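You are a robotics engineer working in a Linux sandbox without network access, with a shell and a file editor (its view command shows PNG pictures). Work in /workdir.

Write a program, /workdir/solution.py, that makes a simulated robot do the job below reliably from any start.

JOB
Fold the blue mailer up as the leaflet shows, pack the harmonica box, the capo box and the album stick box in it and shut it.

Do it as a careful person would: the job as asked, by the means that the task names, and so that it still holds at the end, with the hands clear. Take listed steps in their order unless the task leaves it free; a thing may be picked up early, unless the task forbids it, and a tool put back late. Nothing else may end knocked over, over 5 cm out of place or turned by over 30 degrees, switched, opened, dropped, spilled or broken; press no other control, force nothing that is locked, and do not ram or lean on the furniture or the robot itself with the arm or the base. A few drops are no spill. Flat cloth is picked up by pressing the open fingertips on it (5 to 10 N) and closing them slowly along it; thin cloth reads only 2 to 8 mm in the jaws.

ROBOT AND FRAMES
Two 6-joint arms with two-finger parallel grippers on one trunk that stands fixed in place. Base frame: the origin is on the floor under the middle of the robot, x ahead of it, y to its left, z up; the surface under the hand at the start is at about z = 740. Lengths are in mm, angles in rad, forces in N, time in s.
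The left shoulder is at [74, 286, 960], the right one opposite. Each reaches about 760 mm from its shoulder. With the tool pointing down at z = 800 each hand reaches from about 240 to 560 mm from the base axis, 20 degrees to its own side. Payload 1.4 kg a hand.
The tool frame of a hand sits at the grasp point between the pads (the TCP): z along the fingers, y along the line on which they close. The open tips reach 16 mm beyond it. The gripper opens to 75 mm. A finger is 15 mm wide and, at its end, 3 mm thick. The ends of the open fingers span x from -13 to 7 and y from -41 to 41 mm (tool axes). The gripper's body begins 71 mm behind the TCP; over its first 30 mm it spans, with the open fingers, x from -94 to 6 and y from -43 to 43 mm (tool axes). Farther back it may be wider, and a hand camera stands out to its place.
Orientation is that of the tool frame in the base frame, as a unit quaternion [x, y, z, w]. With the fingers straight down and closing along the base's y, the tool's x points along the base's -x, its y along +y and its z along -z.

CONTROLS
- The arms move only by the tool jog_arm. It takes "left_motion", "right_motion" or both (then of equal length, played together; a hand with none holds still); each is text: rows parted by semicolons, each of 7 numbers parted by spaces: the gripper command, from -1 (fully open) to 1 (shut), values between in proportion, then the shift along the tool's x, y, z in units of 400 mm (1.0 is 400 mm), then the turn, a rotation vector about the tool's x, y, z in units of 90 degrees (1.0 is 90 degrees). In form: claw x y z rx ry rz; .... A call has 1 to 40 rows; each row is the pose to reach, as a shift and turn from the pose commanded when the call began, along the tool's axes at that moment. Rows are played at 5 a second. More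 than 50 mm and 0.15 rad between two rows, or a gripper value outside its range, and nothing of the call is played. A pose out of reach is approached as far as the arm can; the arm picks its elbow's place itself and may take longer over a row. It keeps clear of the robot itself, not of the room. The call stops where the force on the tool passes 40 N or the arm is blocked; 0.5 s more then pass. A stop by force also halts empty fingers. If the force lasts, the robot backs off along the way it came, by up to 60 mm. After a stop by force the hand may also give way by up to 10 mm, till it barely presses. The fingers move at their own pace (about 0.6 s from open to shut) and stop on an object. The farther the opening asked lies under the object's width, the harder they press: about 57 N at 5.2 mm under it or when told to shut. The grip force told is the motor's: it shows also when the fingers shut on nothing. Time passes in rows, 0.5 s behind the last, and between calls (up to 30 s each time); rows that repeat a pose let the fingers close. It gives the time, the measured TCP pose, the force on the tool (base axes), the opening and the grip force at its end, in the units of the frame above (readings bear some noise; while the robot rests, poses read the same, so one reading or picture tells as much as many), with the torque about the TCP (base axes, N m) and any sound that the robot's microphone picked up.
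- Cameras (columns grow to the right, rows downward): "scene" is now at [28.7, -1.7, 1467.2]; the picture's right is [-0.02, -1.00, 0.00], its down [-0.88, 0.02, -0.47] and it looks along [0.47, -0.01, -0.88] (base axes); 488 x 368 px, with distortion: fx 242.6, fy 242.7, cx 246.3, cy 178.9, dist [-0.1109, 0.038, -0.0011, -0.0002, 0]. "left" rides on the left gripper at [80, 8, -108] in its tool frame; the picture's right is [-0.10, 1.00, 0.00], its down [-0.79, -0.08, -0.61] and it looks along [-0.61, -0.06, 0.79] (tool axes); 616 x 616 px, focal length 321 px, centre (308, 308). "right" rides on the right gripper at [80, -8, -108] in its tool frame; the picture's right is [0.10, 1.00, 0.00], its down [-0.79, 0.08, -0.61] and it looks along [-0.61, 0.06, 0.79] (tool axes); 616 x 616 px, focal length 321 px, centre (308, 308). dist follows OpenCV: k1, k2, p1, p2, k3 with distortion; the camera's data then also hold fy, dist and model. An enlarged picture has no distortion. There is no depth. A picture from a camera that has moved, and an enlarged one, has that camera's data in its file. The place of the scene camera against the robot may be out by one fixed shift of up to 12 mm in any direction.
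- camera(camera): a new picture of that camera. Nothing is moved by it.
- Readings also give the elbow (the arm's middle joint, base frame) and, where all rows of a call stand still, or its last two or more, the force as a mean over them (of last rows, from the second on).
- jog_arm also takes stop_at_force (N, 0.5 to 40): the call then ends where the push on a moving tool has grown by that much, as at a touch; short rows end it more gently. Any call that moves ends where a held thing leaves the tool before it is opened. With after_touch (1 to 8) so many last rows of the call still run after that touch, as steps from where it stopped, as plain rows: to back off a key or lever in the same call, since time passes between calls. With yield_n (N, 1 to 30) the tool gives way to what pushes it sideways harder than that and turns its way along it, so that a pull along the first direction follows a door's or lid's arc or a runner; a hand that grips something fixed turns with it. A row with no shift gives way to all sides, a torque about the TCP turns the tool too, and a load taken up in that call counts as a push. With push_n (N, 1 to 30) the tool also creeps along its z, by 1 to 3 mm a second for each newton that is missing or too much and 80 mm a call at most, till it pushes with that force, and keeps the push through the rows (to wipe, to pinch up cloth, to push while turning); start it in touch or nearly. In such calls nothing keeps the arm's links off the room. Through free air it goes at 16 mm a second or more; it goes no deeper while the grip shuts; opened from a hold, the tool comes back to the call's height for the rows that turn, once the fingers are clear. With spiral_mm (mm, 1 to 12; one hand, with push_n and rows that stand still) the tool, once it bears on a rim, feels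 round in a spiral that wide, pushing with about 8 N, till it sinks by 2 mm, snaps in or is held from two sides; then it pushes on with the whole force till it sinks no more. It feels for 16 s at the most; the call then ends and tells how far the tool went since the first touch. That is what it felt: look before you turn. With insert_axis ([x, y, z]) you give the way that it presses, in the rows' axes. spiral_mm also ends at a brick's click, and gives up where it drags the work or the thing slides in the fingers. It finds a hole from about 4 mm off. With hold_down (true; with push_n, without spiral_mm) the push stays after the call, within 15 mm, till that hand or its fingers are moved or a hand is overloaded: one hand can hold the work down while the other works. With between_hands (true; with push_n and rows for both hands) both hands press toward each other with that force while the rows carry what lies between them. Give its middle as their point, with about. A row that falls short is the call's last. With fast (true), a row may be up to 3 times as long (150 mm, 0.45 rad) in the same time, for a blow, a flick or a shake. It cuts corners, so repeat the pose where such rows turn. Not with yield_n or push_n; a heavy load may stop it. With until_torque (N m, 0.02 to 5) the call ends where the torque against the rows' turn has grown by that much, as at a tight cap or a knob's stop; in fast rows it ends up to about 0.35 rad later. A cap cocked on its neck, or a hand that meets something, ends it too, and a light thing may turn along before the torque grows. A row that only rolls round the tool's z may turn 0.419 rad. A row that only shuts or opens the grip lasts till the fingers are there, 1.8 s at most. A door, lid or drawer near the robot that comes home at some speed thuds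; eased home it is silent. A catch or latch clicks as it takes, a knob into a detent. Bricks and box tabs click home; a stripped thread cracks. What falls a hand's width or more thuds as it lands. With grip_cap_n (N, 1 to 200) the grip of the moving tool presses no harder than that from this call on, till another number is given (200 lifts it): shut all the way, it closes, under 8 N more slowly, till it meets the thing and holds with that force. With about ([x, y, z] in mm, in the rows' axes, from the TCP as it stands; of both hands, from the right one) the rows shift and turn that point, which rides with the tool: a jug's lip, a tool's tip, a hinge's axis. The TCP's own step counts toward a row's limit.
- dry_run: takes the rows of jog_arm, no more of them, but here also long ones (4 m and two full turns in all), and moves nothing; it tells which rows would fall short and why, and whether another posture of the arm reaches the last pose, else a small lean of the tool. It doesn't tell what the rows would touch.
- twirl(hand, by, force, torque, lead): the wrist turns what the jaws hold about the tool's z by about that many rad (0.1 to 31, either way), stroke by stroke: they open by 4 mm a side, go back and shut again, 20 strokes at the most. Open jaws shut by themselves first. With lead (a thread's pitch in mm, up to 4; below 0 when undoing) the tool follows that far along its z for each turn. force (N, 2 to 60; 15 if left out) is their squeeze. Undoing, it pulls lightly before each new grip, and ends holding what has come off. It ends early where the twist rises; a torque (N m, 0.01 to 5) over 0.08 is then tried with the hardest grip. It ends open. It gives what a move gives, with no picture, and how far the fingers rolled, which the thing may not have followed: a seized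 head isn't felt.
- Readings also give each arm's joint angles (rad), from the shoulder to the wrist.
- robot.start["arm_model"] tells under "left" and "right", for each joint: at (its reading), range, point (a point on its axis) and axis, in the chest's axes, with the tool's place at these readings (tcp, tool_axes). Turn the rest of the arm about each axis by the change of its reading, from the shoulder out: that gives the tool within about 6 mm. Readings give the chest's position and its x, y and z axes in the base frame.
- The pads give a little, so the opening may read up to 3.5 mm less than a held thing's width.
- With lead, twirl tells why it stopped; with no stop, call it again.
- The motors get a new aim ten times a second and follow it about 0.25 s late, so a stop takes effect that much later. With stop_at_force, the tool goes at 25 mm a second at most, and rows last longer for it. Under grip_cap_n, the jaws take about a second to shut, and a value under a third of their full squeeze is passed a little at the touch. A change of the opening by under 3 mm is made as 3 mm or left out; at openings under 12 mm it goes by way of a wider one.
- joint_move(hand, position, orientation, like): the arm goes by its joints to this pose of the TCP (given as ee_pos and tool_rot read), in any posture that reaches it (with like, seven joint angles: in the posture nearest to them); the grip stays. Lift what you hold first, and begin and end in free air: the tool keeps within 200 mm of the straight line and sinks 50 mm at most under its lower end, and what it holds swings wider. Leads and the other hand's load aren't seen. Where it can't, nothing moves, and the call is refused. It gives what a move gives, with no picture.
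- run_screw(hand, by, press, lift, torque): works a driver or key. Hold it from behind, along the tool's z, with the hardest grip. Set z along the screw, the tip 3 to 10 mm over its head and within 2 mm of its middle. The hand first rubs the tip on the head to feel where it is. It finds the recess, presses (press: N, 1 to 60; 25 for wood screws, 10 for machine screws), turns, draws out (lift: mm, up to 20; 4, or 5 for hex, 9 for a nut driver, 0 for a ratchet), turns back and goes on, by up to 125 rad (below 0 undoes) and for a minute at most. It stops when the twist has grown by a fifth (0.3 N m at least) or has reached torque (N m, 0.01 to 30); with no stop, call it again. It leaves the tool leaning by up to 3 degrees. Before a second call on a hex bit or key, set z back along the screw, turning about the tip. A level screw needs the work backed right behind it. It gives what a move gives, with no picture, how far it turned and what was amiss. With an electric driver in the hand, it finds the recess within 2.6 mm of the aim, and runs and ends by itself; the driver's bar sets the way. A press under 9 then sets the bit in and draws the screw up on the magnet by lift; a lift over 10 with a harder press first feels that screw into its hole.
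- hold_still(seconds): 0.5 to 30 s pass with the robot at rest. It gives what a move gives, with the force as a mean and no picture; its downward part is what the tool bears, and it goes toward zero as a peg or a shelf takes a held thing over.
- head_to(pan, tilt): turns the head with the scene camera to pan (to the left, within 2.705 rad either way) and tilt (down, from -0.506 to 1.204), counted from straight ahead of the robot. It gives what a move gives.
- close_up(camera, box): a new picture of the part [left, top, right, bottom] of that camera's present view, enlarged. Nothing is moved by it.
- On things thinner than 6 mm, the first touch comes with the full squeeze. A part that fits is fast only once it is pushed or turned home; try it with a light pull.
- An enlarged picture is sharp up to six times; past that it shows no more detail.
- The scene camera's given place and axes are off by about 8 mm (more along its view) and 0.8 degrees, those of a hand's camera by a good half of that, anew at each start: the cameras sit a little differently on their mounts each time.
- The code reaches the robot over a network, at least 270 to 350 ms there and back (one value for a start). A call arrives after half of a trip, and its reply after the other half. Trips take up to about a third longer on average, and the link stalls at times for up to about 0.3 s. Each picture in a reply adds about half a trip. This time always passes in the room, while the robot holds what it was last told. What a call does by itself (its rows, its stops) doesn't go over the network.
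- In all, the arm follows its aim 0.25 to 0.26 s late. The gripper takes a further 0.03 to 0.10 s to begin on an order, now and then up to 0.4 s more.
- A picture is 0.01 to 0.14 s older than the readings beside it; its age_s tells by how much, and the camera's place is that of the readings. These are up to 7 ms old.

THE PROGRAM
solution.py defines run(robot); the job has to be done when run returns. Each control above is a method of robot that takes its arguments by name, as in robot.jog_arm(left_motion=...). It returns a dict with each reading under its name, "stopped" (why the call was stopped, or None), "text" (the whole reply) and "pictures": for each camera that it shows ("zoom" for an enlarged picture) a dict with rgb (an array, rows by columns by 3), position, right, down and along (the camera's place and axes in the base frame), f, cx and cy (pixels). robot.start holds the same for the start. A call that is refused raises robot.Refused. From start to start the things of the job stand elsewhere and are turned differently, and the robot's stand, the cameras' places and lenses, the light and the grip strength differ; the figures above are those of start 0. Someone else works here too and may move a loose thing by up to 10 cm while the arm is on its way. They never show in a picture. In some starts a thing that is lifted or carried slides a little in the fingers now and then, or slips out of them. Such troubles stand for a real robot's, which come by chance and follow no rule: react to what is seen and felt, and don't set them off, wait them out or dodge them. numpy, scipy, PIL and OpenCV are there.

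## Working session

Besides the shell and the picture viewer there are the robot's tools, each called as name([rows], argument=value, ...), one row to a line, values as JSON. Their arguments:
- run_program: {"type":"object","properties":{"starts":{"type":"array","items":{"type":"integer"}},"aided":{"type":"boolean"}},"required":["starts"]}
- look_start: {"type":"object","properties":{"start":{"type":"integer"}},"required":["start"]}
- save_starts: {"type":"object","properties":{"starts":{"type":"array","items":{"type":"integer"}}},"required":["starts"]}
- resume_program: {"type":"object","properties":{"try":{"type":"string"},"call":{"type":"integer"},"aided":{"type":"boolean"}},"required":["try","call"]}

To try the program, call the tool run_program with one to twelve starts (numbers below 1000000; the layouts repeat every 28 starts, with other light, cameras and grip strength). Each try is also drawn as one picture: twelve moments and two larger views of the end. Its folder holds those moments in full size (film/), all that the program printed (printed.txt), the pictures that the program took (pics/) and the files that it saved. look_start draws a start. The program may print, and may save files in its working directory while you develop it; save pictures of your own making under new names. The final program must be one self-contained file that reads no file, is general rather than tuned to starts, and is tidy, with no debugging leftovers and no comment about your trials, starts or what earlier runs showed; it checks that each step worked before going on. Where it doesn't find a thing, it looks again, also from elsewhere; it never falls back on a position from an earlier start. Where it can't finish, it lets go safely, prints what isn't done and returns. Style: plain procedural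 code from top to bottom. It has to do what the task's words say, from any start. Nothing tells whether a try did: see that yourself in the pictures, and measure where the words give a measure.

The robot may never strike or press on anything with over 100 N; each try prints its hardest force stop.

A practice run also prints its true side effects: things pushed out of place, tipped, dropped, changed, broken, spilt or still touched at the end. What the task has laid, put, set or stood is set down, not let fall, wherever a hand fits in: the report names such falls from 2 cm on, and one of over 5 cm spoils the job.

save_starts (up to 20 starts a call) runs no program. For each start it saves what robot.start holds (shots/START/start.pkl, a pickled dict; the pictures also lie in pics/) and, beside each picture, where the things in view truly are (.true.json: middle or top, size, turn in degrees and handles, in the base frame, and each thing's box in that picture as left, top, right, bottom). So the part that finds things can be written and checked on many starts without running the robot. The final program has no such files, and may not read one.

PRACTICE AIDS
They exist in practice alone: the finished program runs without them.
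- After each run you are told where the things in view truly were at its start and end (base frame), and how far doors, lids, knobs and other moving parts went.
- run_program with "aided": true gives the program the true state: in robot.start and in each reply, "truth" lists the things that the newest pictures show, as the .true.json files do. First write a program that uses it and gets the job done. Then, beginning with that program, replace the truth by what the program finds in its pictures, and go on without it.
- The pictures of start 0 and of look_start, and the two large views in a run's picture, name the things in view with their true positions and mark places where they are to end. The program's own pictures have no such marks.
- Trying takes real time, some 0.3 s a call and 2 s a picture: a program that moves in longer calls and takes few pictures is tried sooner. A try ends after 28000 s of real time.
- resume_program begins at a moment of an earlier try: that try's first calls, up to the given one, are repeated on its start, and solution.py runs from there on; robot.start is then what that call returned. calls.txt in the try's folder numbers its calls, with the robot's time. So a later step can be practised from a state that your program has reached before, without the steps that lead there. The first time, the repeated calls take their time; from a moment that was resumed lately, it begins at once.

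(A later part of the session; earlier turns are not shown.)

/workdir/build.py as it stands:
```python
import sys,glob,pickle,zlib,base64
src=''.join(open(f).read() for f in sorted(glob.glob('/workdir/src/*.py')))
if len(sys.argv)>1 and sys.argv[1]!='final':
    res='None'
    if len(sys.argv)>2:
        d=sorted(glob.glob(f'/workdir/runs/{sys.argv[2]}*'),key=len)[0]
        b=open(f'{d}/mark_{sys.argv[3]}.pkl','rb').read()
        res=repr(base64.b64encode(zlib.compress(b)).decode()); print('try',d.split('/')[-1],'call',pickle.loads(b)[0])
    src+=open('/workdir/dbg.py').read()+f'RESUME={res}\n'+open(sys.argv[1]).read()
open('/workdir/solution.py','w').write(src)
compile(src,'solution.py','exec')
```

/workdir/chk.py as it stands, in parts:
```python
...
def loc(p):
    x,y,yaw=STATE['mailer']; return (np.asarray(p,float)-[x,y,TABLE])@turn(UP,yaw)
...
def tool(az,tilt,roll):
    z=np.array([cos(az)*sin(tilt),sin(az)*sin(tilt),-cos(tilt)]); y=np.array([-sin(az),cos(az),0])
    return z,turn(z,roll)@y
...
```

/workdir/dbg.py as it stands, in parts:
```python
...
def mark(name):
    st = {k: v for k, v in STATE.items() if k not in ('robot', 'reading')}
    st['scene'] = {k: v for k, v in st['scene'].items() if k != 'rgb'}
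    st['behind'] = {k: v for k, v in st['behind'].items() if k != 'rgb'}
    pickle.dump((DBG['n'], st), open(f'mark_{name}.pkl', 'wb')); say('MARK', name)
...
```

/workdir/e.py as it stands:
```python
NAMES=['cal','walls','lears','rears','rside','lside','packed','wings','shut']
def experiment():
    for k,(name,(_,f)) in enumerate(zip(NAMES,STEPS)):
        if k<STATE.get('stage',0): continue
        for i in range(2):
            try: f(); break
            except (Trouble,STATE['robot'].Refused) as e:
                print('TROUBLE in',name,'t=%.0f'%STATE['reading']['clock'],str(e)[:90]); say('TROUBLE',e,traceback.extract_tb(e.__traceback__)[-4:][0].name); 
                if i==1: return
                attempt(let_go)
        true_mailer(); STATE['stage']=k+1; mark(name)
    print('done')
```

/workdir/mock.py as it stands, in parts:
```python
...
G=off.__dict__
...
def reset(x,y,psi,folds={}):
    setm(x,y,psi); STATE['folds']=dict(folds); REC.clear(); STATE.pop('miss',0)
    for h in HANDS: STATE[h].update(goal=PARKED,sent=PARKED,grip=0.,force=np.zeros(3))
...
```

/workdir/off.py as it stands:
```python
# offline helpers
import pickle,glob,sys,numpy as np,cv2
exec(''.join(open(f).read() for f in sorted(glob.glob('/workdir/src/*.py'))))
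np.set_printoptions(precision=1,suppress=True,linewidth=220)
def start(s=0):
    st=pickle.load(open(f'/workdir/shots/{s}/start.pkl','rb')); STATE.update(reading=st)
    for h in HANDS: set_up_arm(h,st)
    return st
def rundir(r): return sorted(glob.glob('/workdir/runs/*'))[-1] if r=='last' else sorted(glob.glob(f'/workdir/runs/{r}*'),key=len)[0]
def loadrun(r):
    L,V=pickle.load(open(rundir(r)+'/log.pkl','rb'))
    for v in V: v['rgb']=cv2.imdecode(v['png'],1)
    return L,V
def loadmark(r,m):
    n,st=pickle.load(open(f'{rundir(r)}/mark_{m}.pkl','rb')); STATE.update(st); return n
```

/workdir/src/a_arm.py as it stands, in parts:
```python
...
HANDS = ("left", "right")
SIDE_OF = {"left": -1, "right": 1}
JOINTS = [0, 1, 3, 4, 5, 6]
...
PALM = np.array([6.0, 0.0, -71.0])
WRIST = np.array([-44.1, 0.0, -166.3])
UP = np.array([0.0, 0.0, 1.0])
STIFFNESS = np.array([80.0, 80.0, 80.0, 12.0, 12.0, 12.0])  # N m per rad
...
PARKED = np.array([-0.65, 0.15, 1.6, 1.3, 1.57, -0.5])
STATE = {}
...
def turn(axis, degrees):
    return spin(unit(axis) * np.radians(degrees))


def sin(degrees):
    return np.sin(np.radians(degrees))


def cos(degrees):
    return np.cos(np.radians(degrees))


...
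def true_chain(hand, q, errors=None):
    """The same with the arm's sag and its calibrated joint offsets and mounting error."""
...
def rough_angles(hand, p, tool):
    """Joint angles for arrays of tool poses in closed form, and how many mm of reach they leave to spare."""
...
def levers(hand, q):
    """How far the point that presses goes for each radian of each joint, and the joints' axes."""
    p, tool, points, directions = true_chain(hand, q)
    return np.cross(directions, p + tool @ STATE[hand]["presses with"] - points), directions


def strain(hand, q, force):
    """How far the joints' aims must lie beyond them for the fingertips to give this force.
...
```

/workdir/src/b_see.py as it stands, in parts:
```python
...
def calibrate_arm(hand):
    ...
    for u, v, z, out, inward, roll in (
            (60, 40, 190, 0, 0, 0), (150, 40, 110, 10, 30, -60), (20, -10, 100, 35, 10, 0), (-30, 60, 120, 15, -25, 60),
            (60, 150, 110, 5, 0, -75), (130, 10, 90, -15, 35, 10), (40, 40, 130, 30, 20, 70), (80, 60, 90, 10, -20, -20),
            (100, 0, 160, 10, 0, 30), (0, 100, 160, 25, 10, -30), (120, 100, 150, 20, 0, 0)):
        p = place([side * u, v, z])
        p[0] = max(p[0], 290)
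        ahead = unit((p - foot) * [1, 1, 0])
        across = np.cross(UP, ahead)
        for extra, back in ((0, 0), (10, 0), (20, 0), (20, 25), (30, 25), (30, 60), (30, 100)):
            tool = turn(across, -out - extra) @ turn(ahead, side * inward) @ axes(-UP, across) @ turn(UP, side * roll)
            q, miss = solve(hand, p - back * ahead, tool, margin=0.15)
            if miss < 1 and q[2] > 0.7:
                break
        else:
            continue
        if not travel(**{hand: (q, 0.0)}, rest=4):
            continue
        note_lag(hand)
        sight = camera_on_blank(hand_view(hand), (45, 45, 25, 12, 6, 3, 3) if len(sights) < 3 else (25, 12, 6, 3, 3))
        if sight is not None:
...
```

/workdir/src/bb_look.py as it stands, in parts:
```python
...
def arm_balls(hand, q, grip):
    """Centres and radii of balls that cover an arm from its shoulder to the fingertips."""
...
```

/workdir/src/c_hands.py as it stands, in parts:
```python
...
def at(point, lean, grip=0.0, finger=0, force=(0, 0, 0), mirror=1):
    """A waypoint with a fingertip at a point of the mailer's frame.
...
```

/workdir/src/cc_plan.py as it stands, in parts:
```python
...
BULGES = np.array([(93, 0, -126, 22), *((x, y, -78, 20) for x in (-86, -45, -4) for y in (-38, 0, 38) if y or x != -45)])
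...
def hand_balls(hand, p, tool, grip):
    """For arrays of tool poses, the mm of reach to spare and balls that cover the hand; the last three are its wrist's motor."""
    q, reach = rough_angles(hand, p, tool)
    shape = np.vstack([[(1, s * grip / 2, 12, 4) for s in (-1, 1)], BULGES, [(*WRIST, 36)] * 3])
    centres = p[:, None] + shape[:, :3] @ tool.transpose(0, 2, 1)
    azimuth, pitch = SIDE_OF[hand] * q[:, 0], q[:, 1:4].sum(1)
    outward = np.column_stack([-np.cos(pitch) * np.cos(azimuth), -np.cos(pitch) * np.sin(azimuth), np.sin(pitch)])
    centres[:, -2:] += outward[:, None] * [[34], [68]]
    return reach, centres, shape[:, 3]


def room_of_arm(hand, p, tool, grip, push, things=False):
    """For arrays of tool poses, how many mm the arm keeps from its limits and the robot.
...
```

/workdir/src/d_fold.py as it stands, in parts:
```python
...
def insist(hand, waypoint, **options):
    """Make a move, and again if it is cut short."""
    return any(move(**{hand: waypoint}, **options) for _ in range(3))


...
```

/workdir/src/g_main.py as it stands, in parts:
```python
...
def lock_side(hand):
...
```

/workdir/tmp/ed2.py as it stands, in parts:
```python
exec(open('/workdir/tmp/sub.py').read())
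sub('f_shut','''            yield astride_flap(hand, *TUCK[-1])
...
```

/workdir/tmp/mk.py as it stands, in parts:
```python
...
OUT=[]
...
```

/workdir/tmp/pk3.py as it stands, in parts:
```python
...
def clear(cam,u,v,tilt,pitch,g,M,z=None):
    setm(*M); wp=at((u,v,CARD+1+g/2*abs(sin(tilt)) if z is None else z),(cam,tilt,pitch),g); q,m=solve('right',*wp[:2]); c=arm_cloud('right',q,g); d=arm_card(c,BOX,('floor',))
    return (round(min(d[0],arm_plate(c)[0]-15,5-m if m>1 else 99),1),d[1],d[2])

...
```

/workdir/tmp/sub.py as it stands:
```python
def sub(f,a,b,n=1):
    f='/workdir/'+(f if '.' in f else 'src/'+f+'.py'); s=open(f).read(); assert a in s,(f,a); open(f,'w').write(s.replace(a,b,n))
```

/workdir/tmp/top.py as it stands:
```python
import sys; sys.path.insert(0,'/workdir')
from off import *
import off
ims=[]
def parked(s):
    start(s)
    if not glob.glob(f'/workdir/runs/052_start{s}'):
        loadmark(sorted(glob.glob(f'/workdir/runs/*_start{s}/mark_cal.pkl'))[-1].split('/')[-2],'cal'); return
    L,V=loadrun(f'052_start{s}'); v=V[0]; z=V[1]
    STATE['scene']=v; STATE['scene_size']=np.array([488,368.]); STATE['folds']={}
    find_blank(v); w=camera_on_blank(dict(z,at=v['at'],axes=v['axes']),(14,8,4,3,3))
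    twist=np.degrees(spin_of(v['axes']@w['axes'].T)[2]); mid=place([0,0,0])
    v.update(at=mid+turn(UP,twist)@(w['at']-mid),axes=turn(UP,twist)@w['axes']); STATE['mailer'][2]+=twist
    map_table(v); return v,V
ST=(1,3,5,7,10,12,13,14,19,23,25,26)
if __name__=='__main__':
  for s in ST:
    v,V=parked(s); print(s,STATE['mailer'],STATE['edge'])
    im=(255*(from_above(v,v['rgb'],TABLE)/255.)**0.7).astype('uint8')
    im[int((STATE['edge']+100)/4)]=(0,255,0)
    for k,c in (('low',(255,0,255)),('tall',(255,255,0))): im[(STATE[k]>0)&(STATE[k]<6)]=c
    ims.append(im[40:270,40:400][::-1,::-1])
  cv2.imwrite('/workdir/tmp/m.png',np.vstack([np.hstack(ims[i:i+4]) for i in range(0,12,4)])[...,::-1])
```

```bash
cd /workdir && cat > tmp/pr.py <<'E'
# tilt of the hand and wall angles at the end of press_home
import sys,re; sys.path.insert(0,'/workdir')
from chk import *
import os
for d in sorted(glob.glob('/workdir/runs/%s*'%sys.argv[1])):
    run=os.path.basename(d); txt=open(d+'/out.txt').read()
    if not os.path.exists(d+'/mark_rside.pkl'): continue
    start(0); L,V=loadrun(run); loadmark(run,'rside')
    out=run+' '
    for side in ('right','left'):
        seg=txt.split('== roll_side '+side)[-1]
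        m=re.search(r'\[(\d+)\]   >> heard: .*click',seg)
        if not m: continue
        n0=int(m.group(1)); folds={}
        for n,name,A,tr,mm,*more in L:
            for t in tr or []:
                if 'now' in t: folds[t['name'][12:]]=t['now']
            if n in (n0,n0+1):
                STATE['mailer']=mm; q=A[side][0]; p,R=true_chain(side,q)[:2]; Rl=turn(UP,-mm[2])@R; s=SIDE_OF[side]
                out+='| %s tilt%.1f palm(%.0f %.0f %.1f) F%.0f top%.0f '%(side[0],np.degrees(np.arcsin(-Rl[2,1]*np.sign(Rl[0,1])*s)),*(loc(p+R@PALM)*[s,1,1]),more[0][side][2],folds.get(side+' wall top',-1))
        out+='END %.0f '%folds.get(side+' wall top',-1)
    print(out)
E
python3 tmp/pr.py 072_; python3 tmp/pr.py 066_
```

```text
072_start43 | r tilt0.0 palm(101 -44 79.8) F17 top82 | r tilt-0.5 palm(102 -45 75.5) F28 top89 END 88 | l tilt-1.1 palm(99 -43 82.3) F34 top91 | l tilt-1.2 palm(97 -43 82.2) F4 top91 END 90 
072_start44 | r tilt1.1 palm(96 -44 78.8) F19 top90 | r tilt0.4 palm(99 -47 71.3) F28 top90 END 88 | l tilt-0.1 palm(98 -40 83.4) F22 top80 | l tilt-0.1 palm(97 -41 82.9) F4 top80 END 88 
072_start45 | r tilt0.1 palm(99 -44 77.7) F21 top90 | r tilt-0.5 palm(101 -46 70.8) F29 top90 END 89 | l tilt1.4 palm(97 -41 82.2) F29 top89 | l tilt1.4 palm(98 -41 81.7) F6 top89 END 89 
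072_start46 | r tilt-0.2 palm(98 -44 82.8) F30 top83 | r tilt-0.2 palm(97 -46 83.0) F4 top83 END 88 | l tilt-1.0 palm(98 -43 79.3) F29 top91 | l tilt-0.7 palm(97 -42 79.8) F28 top91 END 91 
072_start47 | r tilt-1.5 palm(99 -44 79.2) F19 top91 | r tilt-1.7 palm(100 -44 76.5) F28 top91 END 90 | l tilt-1.3 palm(98 -42 80.5) F21 top91 | l tilt-1.4 palm(99 -43 78.6) F28 top91 END 90 
072_start48 | r tilt0.6 palm(99 -39 74.9) F27 top85 | r tilt1.2 palm(98 -39 75.5) F28 top89 END 88 | l tilt-0.3 palm(98 -43 83.8) F30 top91 | l tilt-0.4 palm(97 -44 83.3) F5 top91 END 90 
072_start49 | r tilt0.6 palm(97 -46 80.4) F16 top80 | r tilt1.1 palm(98 -47 77.7) F26 top82 END 84 | l tilt0.4 palm(97 -42 82.9) F21 top88 | l tilt0.4 palm(98 -42 82.7) F4 top88 END 89 
072_start50 | r tilt0.0 palm(98 -45 79.8) F18 top81 | r tilt-0.4 palm(100 -47 74.3) F28 top90 END 89 | l tilt0.1 palm(98 -42 84.2) F21 top85 | l tilt0.0 palm(99 -42 83.7) F2 top85 END 89 
072_start51 | r tilt-0.9 palm(103 -41 74.7) F28 top86 | r tilt-0.5 palm(101 -41 75.5) F28 top90 END 90 | l tilt0.5 palm(97 -43 81.1) F20 top90 | l tilt0.3 palm(98 -44 77.1) F29 top90 END 90 
072_start52 | r tilt0.4 palm(97 -45 79.7) F19 top82 | r tilt0.3 palm(98 -46 75.2) F28 top90 END 89 | l tilt0.5 palm(96 -43 81.0) F22 top90 | l tilt0.1 palm(97 -44 78.6) F28 top90 END 89 
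072_start54 | r tilt-1.1 palm(100 -41 68.6) F23 top80 | r tilt-0.6 palm(98 -42 67.7) F23 top83 END 82 | l tilt0.7 palm(97 -42 83.0) F16 top82 | l tilt0.7 palm(97 -42 80.0) F28 top89 END 88 
072_start55 | r tilt-0.1 palm(99 -42 82.4) F19 top82 | r tilt-0.1 palm(98 -43 81.7) F2 top82 END 89 | l tilt0.4 palm(97 -39 80.3) F16 top90 | l tilt0.2 palm(97 -40 79.3) F24 top90 END 90 
066_start10 | r tilt0.8 palm(101 -44 76.0) F27 top81 | r tilt1.4 palm(99 -45 74.8) F26 top89 END 88 | l tilt0.6 palm(96 -44 82.7) F23 top82 | l tilt0.6 palm(97 -44 82.7) F3 top81 END 89 
066_start11 | r tilt1.2 palm(97 -49 79.8) F14 top81 | r tilt1.5 palm(98 -49 78.4) F17 top82 END 81 | l tilt0.4 palm(98 -42 85.1) F22 top80 | l tilt0.4 palm(99 -42 84.7) F2 top80 END 89 
066_start12 | r tilt0.3 palm(98 -46 79.7) F17 top80 | r tilt0.5 palm(99 -46 76.9) F27 top85 END 86 | l tilt0.1 palm(97 -42 81.1) F24 top90 | l tilt-0.4 palm(98 -44 77.7) F29 top90 END 90 
066_start13 | r tilt0.3 palm(98 -46 79.8) F19 top80 | r tilt-0.2 palm(101 -47 72.6) F29 top90 END 89 | l tilt-0.9 palm(97 -42 80.3) F21 top92 | l tilt-1.1 palm(98 -43 77.9) F29 top92 END 92 
066_start14 | r tilt0.5 palm(96 -48 80.1) F21 top88 | r tilt-0.1 palm(99 -51 71.6) F31 top89 END 88 | l tilt-0.5 palm(99 -44 82.6) F29 top91 | l tilt-0.6 palm(97 -45 82.1) F5 top91 END 90 
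066_start3 | r tilt-0.4 palm(102 -47 77.9) F27 top85 | r tilt0.3 palm(99 -47 78.1) F26 top90 END 89 | l tilt0.4 palm(98 -45 81.3) F19 top82 | l tilt0.4 palm(98 -45 78.4) F28 top90 END 89 
066_start4 | r tilt0.3 palm(98 -48 79.7) F20 top84 | r tilt-0.3 palm(102 -49 72.7) F29 top90 END 89 | l tilt-0.8 palm(98 -43 84.1) F24 top81 | l tilt-0.9 palm(98 -44 83.6) F5 top81 END 90 
066_start5 | r tilt0.6 palm(99 -42 78.8) F18 top86 | r tilt0.2 palm(101 -43 72.7) F28 top90 END 89 | l tilt0.3 palm(97 -43 82.0) F21 top82 | l tilt0.1 palm(99 -45 77.2) F29 top90 END 89 
066_start6 | r tilt-0.3 palm(97 -42 78.8) F14 top91 | r tilt-0.6 palm(98 -42 76.0) F26 top91 END 90 | l tilt0.5 palm(96 -45 84.2) F0 top86 | l tilt-0.0 palm(97 -51 87.6) F-1 top86 END 85 
066_start7 | r tilt-0.2 palm(100 -45 78.0) F20 top90 | r tilt-0.8 palm(101 -46 72.9) F28 top90 END 89 | l tilt0.1 palm(98 -45 82.3) F6 top90 | l tilt0.1 palm(99 -45 81.9) F3 top90 END 90 
066_start9 | r tilt-0.3 palm(99 -47 73.7) F28 top91 | r tilt0.3 palm(97 -47 73.9) F28 top91 END 90 | l tilt-0.5 palm(97 -42 83.4) F22 top83 | l tilt-0.6 palm(96 -42 83.7) F4 top83 END 88 
```

```bash
cd /workdir && python3 tl.py 072_start47 76 93 lr 072_start47 cal | cut -c1-190; echo; python3 tl.py 072_start45 210 222 lr 072_start45 cal | cut -c1-190; echo; python3 tl.py 072_start54 79 88 lr 072_start54 cal | cut -c1-190; echo; python3 tl.py 072_start54 296 302 lr 072_start54 walls | cut -c1-190; cat tmp/mk.py | head -40
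```

```text
76 off [0 0 0] | l (-68 99 92.6) op0 lack(-2 0 0) F(1 -2 0) | r (136 90 90.4) op0 lack(-1 5 2) F(2 -1 -0) 
77 off [0 0 0] | l (-66 97 19.7) op0 lack(-3 3 3) F(-0 0 0) | r (138 90 16.9) op0 lack(-3 5 6) F(0 -0 -0) 
78 off [0 0 0] | l (-70 95 19.0) op0 lack(-0 4 4) F(0 -0 -1) | r (134 96 21.2) op0 lack(1 -1 2) F(-2 -0 -1) 
79 off [0 0 0] | l (-72 101 23.3) op0 lack(3 -1 -0) F(-0 -0 -1) | r (135 96 20.8) op0 lack(0 -1 2) F(-3 0 -1) 
80 off [0 0 0] | l (-74 104 15.3) op0 lack(4 -5 -4) F(-1 -0 1) | r (136 96 13.8) op0 lack(-1 -1 -3) F(0 -0 1) 
81 off [0 0 0] | l (-69 101 9.7) op0 lack(-1 -1 1) F(-0 -1 1) | r (135 95 11.7) op0 lack(-0 0 -1) F(3 -0 1) 
82 off [0 0 0] | l (-67 97 8.0) op0 lack(-2 2 3) F(-0 2 -0) | r (135 95 11.7) op0 lack(-0 0 -1) F(3 -0 0) 
83 off [0 0 0] | l (-70 98 10.4) op0 lack(0 1 0) F(0 -0 -1) | r (135 95 12.1) op0 lack(1 0 -1) F(3 -0 0) 
84 off [0 0 0] | l (-71 100 1.9) op0 lack(1 -0 1) F(-1 1 12) | r (136 95 2.0) op0 lack(-0 -0 1) F(-0 1 12) 
85 off [-4  0  3] | l (-78 96 1.3) op0 lack(-1 -3 1) F(2 4 6) | r (134 99 1.3) op0 lack(-9 5 1) F(5 -3 10) 
86 off [-10  -3   9] | l (-82 94 1.2) op0 lack(2 -1 2) F(3 3 6) | r (133 101 2.1) op0 lack(-8 6 1) F(5 -5 11) 
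87 off [-18  -4  15] | l (-86 90 1.9) op0 lack(6 0 1) F(1 5 10) | r (130 106 2.4) op0 lack(-5 4 0) F(6 -4 11) 
88 off [-24  -4  22] | l (-86 89 2.2) op0 lack(6 0 1) F(1 3 7) | r (126 111 3.2) op0 lack(-2 -2 -0) F(6 -6 11) 
89 off [-28  -6  27] | l (-87 87 2.0) op0 lack(3 -1 1) F(1 3 8) | r (117 120 4.2) op0 lack(2 -6 -1) F(5 -5 10) 
90 off [-31  -9  32] | l (-88 85 2.3) op0 lack(-1 0 1) F(1 3 7) | r (109 128 4.7) op0 lack(4 -7 -2) F(3 -3 8) 
91 off [-34 -11  38] | l (-90 84 2.6) op0 lack(-3 2 0) F(2 3 8) | r (109 130 4.1) op0 lack(-1 -5 -1) F(2 -4 9) 
92 off [-36 -18  41] | l (-88 84 2.6) op0 lack(-9 1 0) F(-0 -1 -0) | r (109 134 3.2) (117 141 3.2) op10 lack(-12 2 -0) F(0 0 0) 
93 off [  1 -13 -23] | l (-88 95 96.9) op0 lack(-1 -12 -4) F(-0 0 -0) | r (109 142 102.7) op0 lack(3 -6 -10) F(0 0 1) 

210 off [1 1 0] | l (-110 -52 130.2) op0 lack(0 0 -1) F(1 3 0) back=88 lid=2
211 off [1 1 0] | l (-50 -35 23.5) op0 lack(4 9 4) F(0 1 2) 
212 off [-4  4 -2] | l (-141 36 21.6) op0 lack(2 -1 1) F(0 -1 0) lw=21 back=72
213 off [-4  4 -2] | l (-40 12 24.9) op0 lack(-2 0 1) F(-1 -1 0) 
214 off [-4  4 -2] | l (-40 11 20.2) op0 lack(-2 1 2) F(0 -0 1) 
215 off [-4  4 -2] | l (-41 10 9.7) op0 lack(-1 2 0) F(0 -0 1) 
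216 off [-4  4 -2] | l (-42 12 9.6) op0 lack(1 1 0) F(0 -0 1) 
217 off [-4  4 -2] | l (-45 5 -0.6) op0 lack(4 8 3) F(-1 -2 28) 
218 off [-4  4 -2] | l (-45 4 -0.5) op0 lack(3 8 3) F(-1 -2 28) | r (82 -144 98.3) (80 -99 105.5) op45 lack(-0 4 3) F(0 -1 1) 
219 off [-4  4 -2] | l (-42 11 5.7) op0 lack(-0 2 -4) F(-2 -2 29) | r (74 -154 6.4) (76 -114 26.5) op45 lack(-11 13 13) F(1 -1 3) 
220 off [-4  4 -2] | l (-45 7 2.9) op0 lack(3 5 -1) F(-1 -1 26) | r (74 -156 5.5) (76 -116 25.4) op45 lack(-1 0 0) F(0 -0 -0) 
221 off [-4  4 -2] | l (-45 7 2.6) op0 lack(3 5 -1) F(-1 -1 25) | r (76 -156 3.2) (78 -116 23.6) op44 lack(-13 15 2) F(8 -9 24) 
222 off [-4  4 -2] | l (-44 7 3.0) op0 lack(2 5 -1) F(-1 -1 26) | r (68 -147 10.9) (72 -108 32.5) op45 lack(-6 6 1) F(-0 -1 -1) 

79 off [0 0 0] | l (70 -64 59.2) (70 -139 56.5) op75 lack(4 5 3) F(-0 0 1) 
80 off [0 0 0] | l (72 -63 18.7) (72 -138 15.3) op75 lack(2 4 4) F(0 0 0) 
81 off [0 0 0] | l (76 -56 24.1) (75 -131 19.7) op75 lack(-2 -3 -1) F(-0 -0 -1) 
82 off [0 0 0] | l (76 -57 13.7) (76 -132 9.0) op75 lack(-2 -2 -3) F(-0 0 1) 
83 off [0 0 0] | l (76 -57 12.4) (76 -132 7.8) op75 lack(-2 -2 -1) F(-0 0 1) 
84 off [0 0 0] | l (73 -61 9.1) (72 -136 5.1) op75 lack(2 2 2) F(0 -0 1) 
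85 off [0 0 0] | l (73 -60 11.9) (73 -135 7.6) op75 lack(1 1 -1) F(0 -0 -1) 
86 off [0 0 0] | l (73 -61 6.4) (73 -136 2.9) op75 lack(1 2 -4) F(-0 0 5) 
87 off [0 0 0] | l (73 -63 3.9) (73 -137 1.0) op75 lack(1 3 -2) F(0 3 20) 
88 off [0 0 0] | l (73 -65 2.2) (73 -139 0.5) op74 lack(1 5 -0) F(0 -1 22) 

296 off [ 0 -2  0] | r (55 -83 39.4) (55 -43 46.9) op40 lack(0 -2 -0) F(-2 2 -0) 
297 off [ 0 -2  0] | r (56 -85 39.5) (56 -46 46.6) op40 lack(-1 1 -0) F(-1 2 -1) 
298 off [ 0 -2  0] | r (56 -71 41.6) (56 -63 43.0) op8 lack(-1 2 0) F(-2 2 -1) 
299 off [ 1 -3  0] | r (55 -65 42.4) op2 lack(-1 1 0) F(-2 2 -0) 
300 off [-3  9  0] t3 | r (57 -62 49.0) op2 lack(1 -8 -6) F(1 -3 0) front=83
301 off [-1  6  0] | r (55 -62 42.9) op2 lack(1 -5 0) F(1 -1 0) front=87
import sys,time; sys.path.insert(0,'/workdir'); sys.path.insert(0,'/workdir/tmp')
from mock import *
import mock
from top import parked
G['look']=lambda *a,**k:None; G['pinch']=lambda *a:True; G['motors']=G['joints']
OPT['card']=False
def wrap(n):
    f=G[n]
    def g(*a):
        k=len(REC); M=STATE['mailer'].copy()
        if n=='roll_side': f(*a); r=True
        else: r=f(*a)
        if n=='slide_flat': STATE['mailer']=a[0].copy()
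        R=REC[k:]; o=dict(miss=max(r['miss'] for r in R),**{k:min(r[k] for r in R) for k in ('plate','arm')})
        if o['miss']>3 or o['plate'][0]<18 or o['arm'][0]<18:
            w=lambda key,best:best(R,key=lambda r:r[key])['w']
            OUT.append(f"   {n} {a[0] if a and isinstance(a[0],str) else ''} ({M[0]:.0f},{M[1]:.0f},{M[2]+90:.0f}) "+(f"miss {o['miss']:.0f}@{w('miss',max)} " if o['miss']>3 else '')+(f"plate {o['plate'][0]:.0f} {o['plate'][1]}@{w('plate',min)} " if o['plate'][0]<18 else '')+(f"arm {o['arm'][0]:.0f} {o['arm'][1]}-{o['arm'][2]}@{w('arm',min)}" if o['arm'][0]<18 else ''))
        return r
    G[n]=g
OUT=[]
for n in ('slide_flat','loosen','lift_back_wall','raise_back_wall','carry_by_side','raise_front_wall','take_hold','let_hold_go2','fold_ear','right_back_wall','raise_side','roll_side','carry'):
    if n in G: wrap(n)
_cp=G['choose_pose']
def cp(needs,liked=None):
    now=STATE['mailer'].copy(); g,sp=_cp(needs,liked)
    if len(sys.argv)>2 and (g!=now).any(): OUT.append(f"   [{sys._getframe(1).f_code.co_name} ({now[0]:.0f},{now[1]:.0f},{now[2]+90:.0f})r{G['room_to_spare'](now[None])[0]:.0f}->({g[0]:.0f},{g[1]:.0f},{g[2]+90:.0f}) {sp:.0f}]")
    return g,sp
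G['choose_pose']=cp
def job(s):
    j=G['joints']; G['joints']=G['motors']=lambda h:np.array(STATE['reading'][h+'_joint angles'])[JOINTS]
    parked(s); G['joints']=G['motors']=j; m=STATE['mailer']; reset(m[0],m[1],m[2]+90); STATE.pop('holder',None); OUT.clear()
    try:
        G['fold_walls']()
        for h in HANDS: G['fold_ears'](h)
        for h in HANDS[::-1]: G['lock_side'](h)
    except Trouble as e: OUT.append('   TROUBLE '+str(e)+' '+str(REC[-1]['w'])+str(STATE['mailer'])+str([f.name+str(f.lineno) for f in __import__('traceback').extract_tb(e.__traceback__)][-5:]))
    return '\n'.join([f'start {s}']+OUT)
from multiprocessing import Pool
with Pool(2) as p:
    for r in p.imap(job,eval(sys.argv[1])): print(r,flush=True)
```

```bash
cd /workdir && cat > tmp/gap.py <<'E'
import sys,re,os; sys.path.insert(0,'/workdir')
from chk import *
for d in sorted(glob.glob('/workdir/runs/%s*'%sys.argv[1])):
    run=os.path.basename(d)
    if not os.path.exists(d+'/mark_cal.pkl'): continue
    start(0); L,V=loadrun(run); loadmark(run,'cal'); A1=[];P=[]
    steps=[(int(m.group(1)),m.group(2)) for m in re.finditer(r'\[(\d+)\] == (\w+)',open(d+'/out.txt').read())]
    name=lambda n:([s for k,s in steps if k<n] or ['cal'])[-1]
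    for n,nm,A,tr,mm,*more in L:
        if nm in('camera','close_up') or len(A)<2: continue
        B={h:arm_balls(h,A[h][0],A[h][3]) for h in HANDS}
        g=cdist(B['left'][0],B['right'][0])-B['left'][1][:,None]-B['right'][1]
        A1.append((g.min(),n,np.unravel_index(g.argmin(),g.shape)))
        for h in HANDS:
            c,r=B[h][0][8:],B[h][1][8:]
            g=np.hypot(np.maximum(c[:,0]-165,0),np.maximum(c[:,2]-866,0))-r
            P.append((g.min(),n,h[0],g.argmin()+8))
    def top(X):
        out={}
        for x in sorted(X,key=lambda x:x[0]):
            if x[0]<12 and name(x[1]) not in out: out[name(x[1])]='%.0f@%d%s'%(x[0],x[1],tuple(int(k) if not isinstance(k,str) else k for k in (x[2] if len(x)==3 else x[2:])))
        return out
    print(run,'arm',top(A1),'plate',top(P))
E
python3 tmp/gap.py 072_; ls runs/072_start47/film | head -20; python3 - <<'E'
import sys; sys.path.insert(0,'/workdir')
from chk import *
start(0); L,V=loadrun('072_start47'); loadmark('072_start47','cal')
for n,nm,A,tr,mm,*more in L:
    if 88<=n<=93: 
        for h in HANDS: print(n,h,np.round(A[h][0],2).tolist(),np.round(A[h][1]-A[h][0],2).tolist(),true_chain(h,A[h][0])[0].round())
E
grep "^\[9[12]\]" runs/072_start47/out.txt | cut -c1-400
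```

```text
072_start43 arm {} plate {'cal': "5@31('l', 45)"}
072_start44 arm {} plate {}
072_start45 arm {} plate {}
072_start46 arm {'roll_side': '10@426(132, 25)'} plate {}
072_start47 arm {} plate {'cal': "4@31('l', 44)"}
072_start48 arm {} plate {}
072_start49 arm {} plate {}
072_start50 arm {} plate {}
072_start51 arm {} plate {}
072_start52 arm {} plate {'cal': "-1@31('l', 44)"}
072_start54 arm {} plate {}
072_start55 arm {} plate {}
00_0s.png
01_57s.png
02_99s.png
03_182s.png
04_289s.png
05_402s.png
06_623s.png
07_822s.png
08_1011s.png
09_1248s.png
10_1459s.png
11_1786s.png
88 left [0.02, 0.81, 1.61, 0.75, 1.56, 0.05] [-0.01, 0.02, 0.03, 0.01, 0.03, -0.01] [429. 285. 758.]
88 right [0.83, 0.95, 1.34, 0.47, 1.54, -0.03] [-0.01, 0.07, -0.0, -0.13, 0.03, -0.01] [401.  70. 758.]
89 left [-0.03, 0.79, 1.65, 0.74, 1.55, 0.05] [-0.01, 0.01, 0.04, 0.01, 0.03, -0.01] [422. 300. 758.]
89 right [0.82, 0.97, 1.32, 0.36, 1.55, -0.03] [-0.01, 0.07, 0.0, -0.09, 0.02, -0.01] [423.  89. 759.]
90 left [-0.07, 0.76, 1.7, 0.71, 1.53, 0.06] [-0.01, 0.02, 0.03, 0.02, 0.04, -0.01] [413. 313. 758.]
90 right [0.82, 0.99, 1.33, 0.21, 1.55, -0.03] [-0.01, 0.07, 0.03, -0.04, 0.01, -0.01] [441. 108. 758.]
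91 left [-0.12, 0.74, 1.75, 0.69, 1.53, 0.06] [-0.02, 0.02, 0.03, 0.02, 0.05, -0.01] [402. 327. 759.]
91 right [0.82, 1.01, 1.36, 0.06, 1.55, -0.03] [0.01, 0.08, 0.03, 0.0, -0.0, -0.01] [453. 124. 757.]
92 left [-0.15, 0.72, 1.78, 0.68, 1.52, 0.06] [-0.03, 0.01, 0.05, 0.01, 0.06, -0.01] [393. 335. 759.]
92 right [0.83, 1.04, 1.31, 0.04, 1.56, -0.04] [0.02, 0.11, -0.01, 0.0, -0.02, -0.01] [462. 134. 756.]
93 left [-0.15, 0.53, 1.67, 0.94, 1.52, 0.07] [-0.0, -0.02, -0.0, 0.03, -0.0, -0.0] [404. 337. 853.]
93 right [0.83, 0.86, 1.25, 0.23, 1.56, -0.04] [0.0, -0.02, -0.03, 0.05, 0.0, 0.0] [466. 138. 855.]
[92]   >> stopped in row 3 (right hand): the force on the tool passed its limit at 46 N (the readings are from after the stop); the commanded pose is now the measured one
[92]   >> STOP stopped in row 3 (right hand): the force on the tool passed its limit at 46 N (the readings are from after the stop); the commanded pose is now the measured one
```

```bash
cd /workdir && python3 - <<'E'
import sys; sys.path.insert(0,'/workdir')
from chk import *
for run in ('072_start52','072_start43'):
    start(0); L,V=loadrun(run); loadmark(run,'cal')
    for n,nm,A,tr,mm,*more in L:
        if 5<=n<=52 and nm=='jog_arm':
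            for h in HANDS:
                if np.abs(A[h][0]-PARKED).max()>0.2:
                    c,r=arm_balls(h,A[h][0],0); g=np.hypot(np.maximum(c[8:,0]-165,0),np.maximum(c[8:,2]-866,0))-r[8:]; k=g.argmin()+8
                    p,R=true_chain(h,A[h][0])[:2]
                    if g.min()<40: print(run,n,h,p.round(),'gap %.0f'%g.min(),c[k].round(),r[k],'room %.0f'%room_of_arm(h,p[None],R[None],0,0)[0])
E
```

```text
072_start52 11 right [355. 253. 866.] gap 32 [206. 229. 903.] 23.0 room 12
072_start52 29 left [296. 355. 853.] gap 36 [203. 466. 911.] 23.0 room 18
072_start52 31 left [291. 218. 842.] gap -1 [165. 297. 888.] 23.0 room -21
072_start43 11 right [361. 221. 863.] gap 34 [211. 202. 899.] 23.0 room 13
072_start43 31 left [296. 204. 847.] gap 5 [173. 287. 893.] 23.0 room -15
```

```bash
cd /workdir && python3 - <<'E'
exec(open('/workdir/tmp/sub.py').read())
sub('b_see','''        for extra, back in ((0, 0), (10, 0), (20, 0), (20, 25), (30, 25), (30, 60), (30, 100)):''','''        for extra, back in ((0, 0), (0, -30), (10, 0), (20, 0), (20, 25), (30, 25), (30, 60), (30, 100)):''')
sub('b_see','''            if miss < 1 and q[2] > 0.7:''','''            if miss < 1 and q[2] > 0.7 and room_of_arm(hand, (p - back * ahead)[None], tool[None], 0, 0)[0] > 0:''')
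sub('cc_plan','''    shape = np.vstack([[(1, s * grip / 2, 12, 4) for s in (-1, 1)], BULGES, [(*WRIST, 36)] * 3])''','''    fingers = [(1, s * (grip / 2 + out), z, radius) for out, z, radius in ((0, 12, 4), (3, -8, 4)) for s in (-1, 1)]
    shape = np.vstack([fingers, BULGES, [(*WRIST, 36)] * 3])''')
E
cat tmp/top.py | head -20; cat > tmp/mk5.py <<'E'
# planned poses (mock) for the marks of given runs
import sys; exec(open('/workdir/tmp/mk.py').read().split('def job')[0])
import glob,os,pickle
from chk import loadmark,start
def job(run):
    j=G['joints']; G['joints']=G['motors']=lambda h:np.array(STATE['reading'][h+'_joint angles'])[JOINTS]
    start(int(run.split('start')[1])%28); loadmark(run,'cal'); G['joints']=G['motors']=j
    m=STATE['mailer']; reset(m[0],m[1],m[2]+90); STATE.pop('holder',None); OUT.clear()
    try:
        G['fold_walls']()
        for h in HANDS: G['fold_ears'](h)
        for h in HANDS[::-1]: G['lock_side'](h)
    except Trouble as e: OUT.append('   TROUBLE '+str(e))
    return run+' '+' '.join(o.strip() for o in OUT if 'hold_with' in o or not o.strip().startswith('['))
from multiprocessing import Pool
with Pool(2) as p:
    for r in p.imap(job,[os.path.basename(d) for d in sorted(glob.glob('/workdir/runs/%s*'%sys.argv[1])) if os.path.exists(d+'/mark_cal.pkl')]): print(r,flush=True)
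E
python3 build.py e.py; time python3 tmp/mk5.py 072_ v 2>&1 | sed 's/\[hold_with ([0-9,-]*)r[0-9-]*->//g' | cut -c1-330
```

```text
import sys; sys.path.insert(0,'/workdir')
from off import *
import off
ims=[]
def parked(s):
    start(s)
    if not glob.glob(f'/workdir/runs/052_start{s}'):
        loadmark(sorted(glob.glob(f'/workdir/runs/*_start{s}/mark_cal.pkl'))[-1].split('/')[-2],'cal'); return
    L,V=loadrun(f'052_start{s}'); v=V[0]; z=V[1]
    STATE['scene']=v; STATE['scene_size']=np.array([488,368.]); STATE['folds']={}
    find_blank(v); w=camera_on_blank(dict(z,at=v['at'],axes=v['axes']),(14,8,4,3,3))
    twist=np.degrees(spin_of(v['axes']@w['axes'].T)[2]); mid=place([0,0,0])
    v.update(at=mid+turn(UP,twist)@(w['at']-mid),axes=turn(UP,twist)@w['axes']); STATE['mailer'][2]+=twist
    map_table(v); return v,V
ST=(1,3,5,7,10,12,13,14,19,23,25,26)
if __name__=='__main__':
  for s in ST:
    v,V=parked(s); print(s,STATE['mailer'],STATE['edge'])
    im=(255*(from_above(v,v['rgb'],TABLE)/255.)**0.7).astype('uint8')
    im[int((STATE['edge']+100)/4)]=(0,255,0)
072_start43 (430,95,0) 10] (420,170,5) 21] (430,95,0) 12]
072_start44 (450,95,5) 9] (440,185,0) 9] (430,95,0) 45]
072_start45 (440,95,0) 20] (420,170,5) 21] (430,95,0) 38]
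072_start46 (420,110,-10) 10] (420,170,5) 21] (400,200,-10) 8] (440,95,0) 41]
072_start47 (450,95,5) 10] (420,170,5) 12] (440,95,0) 27]
072_start48 (460,110,0) 10] (420,170,5) 21] (420,170,10) 9] (430,95,0) 51]
072_start49 (430,95,0) 10] (420,170,5) 21] (440,95,0) 50]
072_start50 (440,95,0) 20] (420,170,5) 21] (430,95,0) 52]
072_start51 (430,110,0) 10] (420,170,5) 21] (430,170,10) 10] (430,95,0) 56]
072_start52 (450,125,5) 10] (420,170,15) 9] (440,95,0) 56]
072_start54 (430,215,-5) 9] (420,230,5) 11] (420,215,10) -3] (440,95,0) 29]
072_start55 (470,95,10) 11] (430,185,5) 12] (430,170,10) 14] (430,95,0) 30]
real	6m46.136s
user	11m31.562s
sys	1m16.594s
```

```bash
cd /workdir && cat > e4.py <<'E'
def hand_balls(hand, p, tool, grip):
    q, reach = rough_angles(hand, p, tool)
    shape = np.vstack([[(1, s * grip / 2, 12, 4) for s in (-1, 1)], BULGES, [(*WRIST, 36)] * 3])
    centres = p[:, None] + shape[:, :3] @ tool.transpose(0, 2, 1)
    azimuth, pitch = SIDE_OF[hand] * q[:, 0], q[:, 1:4].sum(1)
    outward = np.column_stack([-np.cos(pitch) * np.cos(azimuth), -np.cos(pitch) * np.sin(azimuth), np.sin(pitch)])
    centres[:, -2:] += outward[:, None] * [[34], [68]]
    return reach, centres, shape[:, 3]
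def astride(hand, z, grip, newtons=0.0, tilt=0.0, pitch=42):
    return at((99.5, 12, z), (-90, tilt, pitch), grip, 0, (-0.03 * newtons, 0.3 * newtons, -newtons), SIDE_OF[hand])
_ph=press_home
def rep(t):
    h='right'; lever,directions=levers(h,STATE[h]['goal']); f=STATE[h]['force']; give=lever@f/1000/STIFFNESS
    cut=np.linalg.norm(strain(h,STATE[h]['goal'],f))/max(np.linalg.norm(give),1e-9)
    print(t,STATE['seen'].get('right top'),STATE['seen'].get('right inner'),'F',STATE['reading'].get('right_mean force',STATE['reading']['right_ft_force']),'cut %.2f'%cut,STATE['reading']['stopped'] and STATE['reading']['stopped'][:70])
def press_home(hand):
    _ph(hand); rep('std'); mark('click')
    insist(hand,[astride(hand,16,17,27,t) for t in (3,-2,3,0)],step=5,rest=8); rep('rock')
    insist(hand,astride(hand,16,17,12),step=5,rest=3); insist(hand,astride(hand,16,17,27),step=5,rest=12); rep('again')
    insist(hand,astride(hand,16,17,32),step=5,rest=12); rep('32')
    insist(hand,[astride(hand,16,17,32,t) for t in (3,-2,3,0)],step=5,rest=8); rep('rock32')
def experiment():
    lock_side('right'); print(STATE['seen'].get('right top'))
E
python3 build.py e4.py 072_start49 rears
```

```text
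try 072_start49 call 370
```

resume_program(try="072_start49", call=370, aided=true)

```text
start 49: the program ran to its end; ended at 1015 s after 60 calls; force stops 0; side effects: band mailer front is still touched; picture: runs/073_start49/film.png
truly, at the start (base frame, mm): blue mailer middle [354.0, 102.0, 741.0], turned -101.0 degrees; harmonica box middle [300.0, -235.0, 756.0], turned 81.0 degrees; blue mailer inside top [358.0, 101.0, 743.0], turned -101.0 degrees; capo box middle [371.0, -247.0, 756.0], turned 81.0 degrees; album stick box middle [442.0, -258.0, 756.0], turned 81.0 degrees; order board middle [371.0, -247.0, 744.0], turned 81.0 degrees; blue mailer right front ear middle [237.0, -4.0, 741.0], turned to -0.0 degrees (shut 90.0, open 0.0); blue mailer front wall middle [261.0, 120.0, 741.0], turned to 0.0 degrees (shut 90.0, open 0.0); blue mailer right outer wall middle [327.0, -36.0, 741.0], turned to -0.0 degrees (shut 90.0, open 0.0); blue mailer right inner wall middle [311.0, -113.0, 741.0], turned to 0.0 degrees (shut 90.0, open 0.0); blue mailer right wall top middle [319.0, -75.0, 741.0], turned to 0.0 degrees (shut 90.0, open 0.0); blue mailer right back ear middle [422.0, -41.0, 741.0], turned to 0.0 degrees (shut 90.0, open 0.0); blue mailer back wall middle [448.0, 83.0, 741.0], turned to -0.0 degrees (shut 90.0, open 0.0); blue mailer left front ear middle [287.0, 244.0, 741.0], turned to -0.0 degrees (shut 90.0, open 0.0); blue mailer left outer wall middle [382.0, 239.0, 741.0], turned to -0.0 degrees (shut 90.0, open 0.0); blue mailer right lid wing middle [517.0, -53.0, 741.0], turned to 0.0 degrees (shut 90.0, open 0.0)
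truly, at the end (base frame, mm): blue mailer middle [407.0, 179.0, 742.0], turned -85.0 degrees; harmonica box middle [300.0, -235.0, 756.0], turned 81.0 degrees; blue mailer inside top [411.0, 179.0, 743.0], turned -85.0 degrees; capo box middle [371.0, -247.0, 756.0], turned 81.0 degrees; album stick box middle [442.0, -258.0, 756.0], turned 81.0 degrees; blue mailer left front ear middle [364.0, 275.0, 777.0], turned to 89.3 degrees (shut 90.0, open 0.0); blue mailer front wall middle [347.0, 173.0, 778.0], turned to 88.8 degrees (shut 90.0, open 0.0); blue mailer left back ear middle [431.0, 283.0, 778.0], turned to 85.4 degrees (shut 90.0, open 0.0); blue mailer left outer wall middle [394.0, 318.0, 742.0], turned to 0.3 degrees (shut 90.0, open 0.0); blue mailer back wall middle [467.0, 184.0, 778.0], turned to 88.0 degrees (shut 90.0, open 0.0); blue mailer left wall top middle [390.0, 358.0, 742.0], turned to 0.8 degrees (shut 90.0, open 0.0); blue mailer left lid wing middle [447.0, 299.0, 872.0], turned to 25.7 degrees (shut 90.0, open 0.0); blue mailer lid middle [469.0, 184.0, 872.0], turned to 1.0 degrees (shut 90.0, open 0.0); blue mailer right front ear middle [383.0, 76.0, 777.0], turned to 89.5 degrees (shut 90.0, open 0.0); blue mailer left inner wall middle [387.0, 394.0, 756.0], turned to 21.6 degrees (shut 90.0, open 0.0); blue mailer right inner wall middle [416.0, 83.0, 778.0], turned to 88.7 degrees (shut 90.0, open 0.0)
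truly, parts that move: blue mailer right front ear turns from 90 (shut) to 0 (open) degrees: -0 at the start, -7.4 to 151.6 on the way, 89.5 at the end; blue mailer front wall turns from 90 (shut) to 0 (open) degrees: 0 at the start, 0 to 138.6 on the way, 88.8 at the end; blue mailer right outer wall turns from 90 (shut) to 0 (open) degrees: -0 at the start, -0 to 90.4 on the way, 89.6 at the end; blue mailer right inner wall turns from 90 (shut) to 0 (open) degrees: 0 at the start, 0 to 134.8 on the way, 88.7 at the end; blue mailer right wall top turns from 90 (shut) to 0 (open) degrees: 0 at the start, -2.2 to 91.3 on the way, 90.8 at the end; blue mailer right back ear turns from 90 (shut) to 0 (open) degrees: 0 at the start, -23.7 to 144 on the way, 89.5 at the end; blue mailer back wall turns from 90 (shut) to 0 (open) degrees: -0 at the start, -0 to 146.3 on the way, 88 at the end; blue mailer left front ear turns from 90 (shut) to 0 (open) degrees: -0 at the start, -7.4 to 150.9 on the way, 89.3 at the end
std 90.1 90.0 F [-9.26, -0.86, 30.12] cut 1.00 None
rock 90.5 89.0 F [-5.81, 2.32, 23.23] cut 1.00 None
again 90.5 89.0 F [-6.65, 1.31, 22.06] cut 1.00 None
32 90.5 89.0 F [-7.26, 1.6, 25.68] cut 0.93 None
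rock32 91.3 88.6 F [-7.29, 1.16, 25.61] cut 0.93 None
90.8
```

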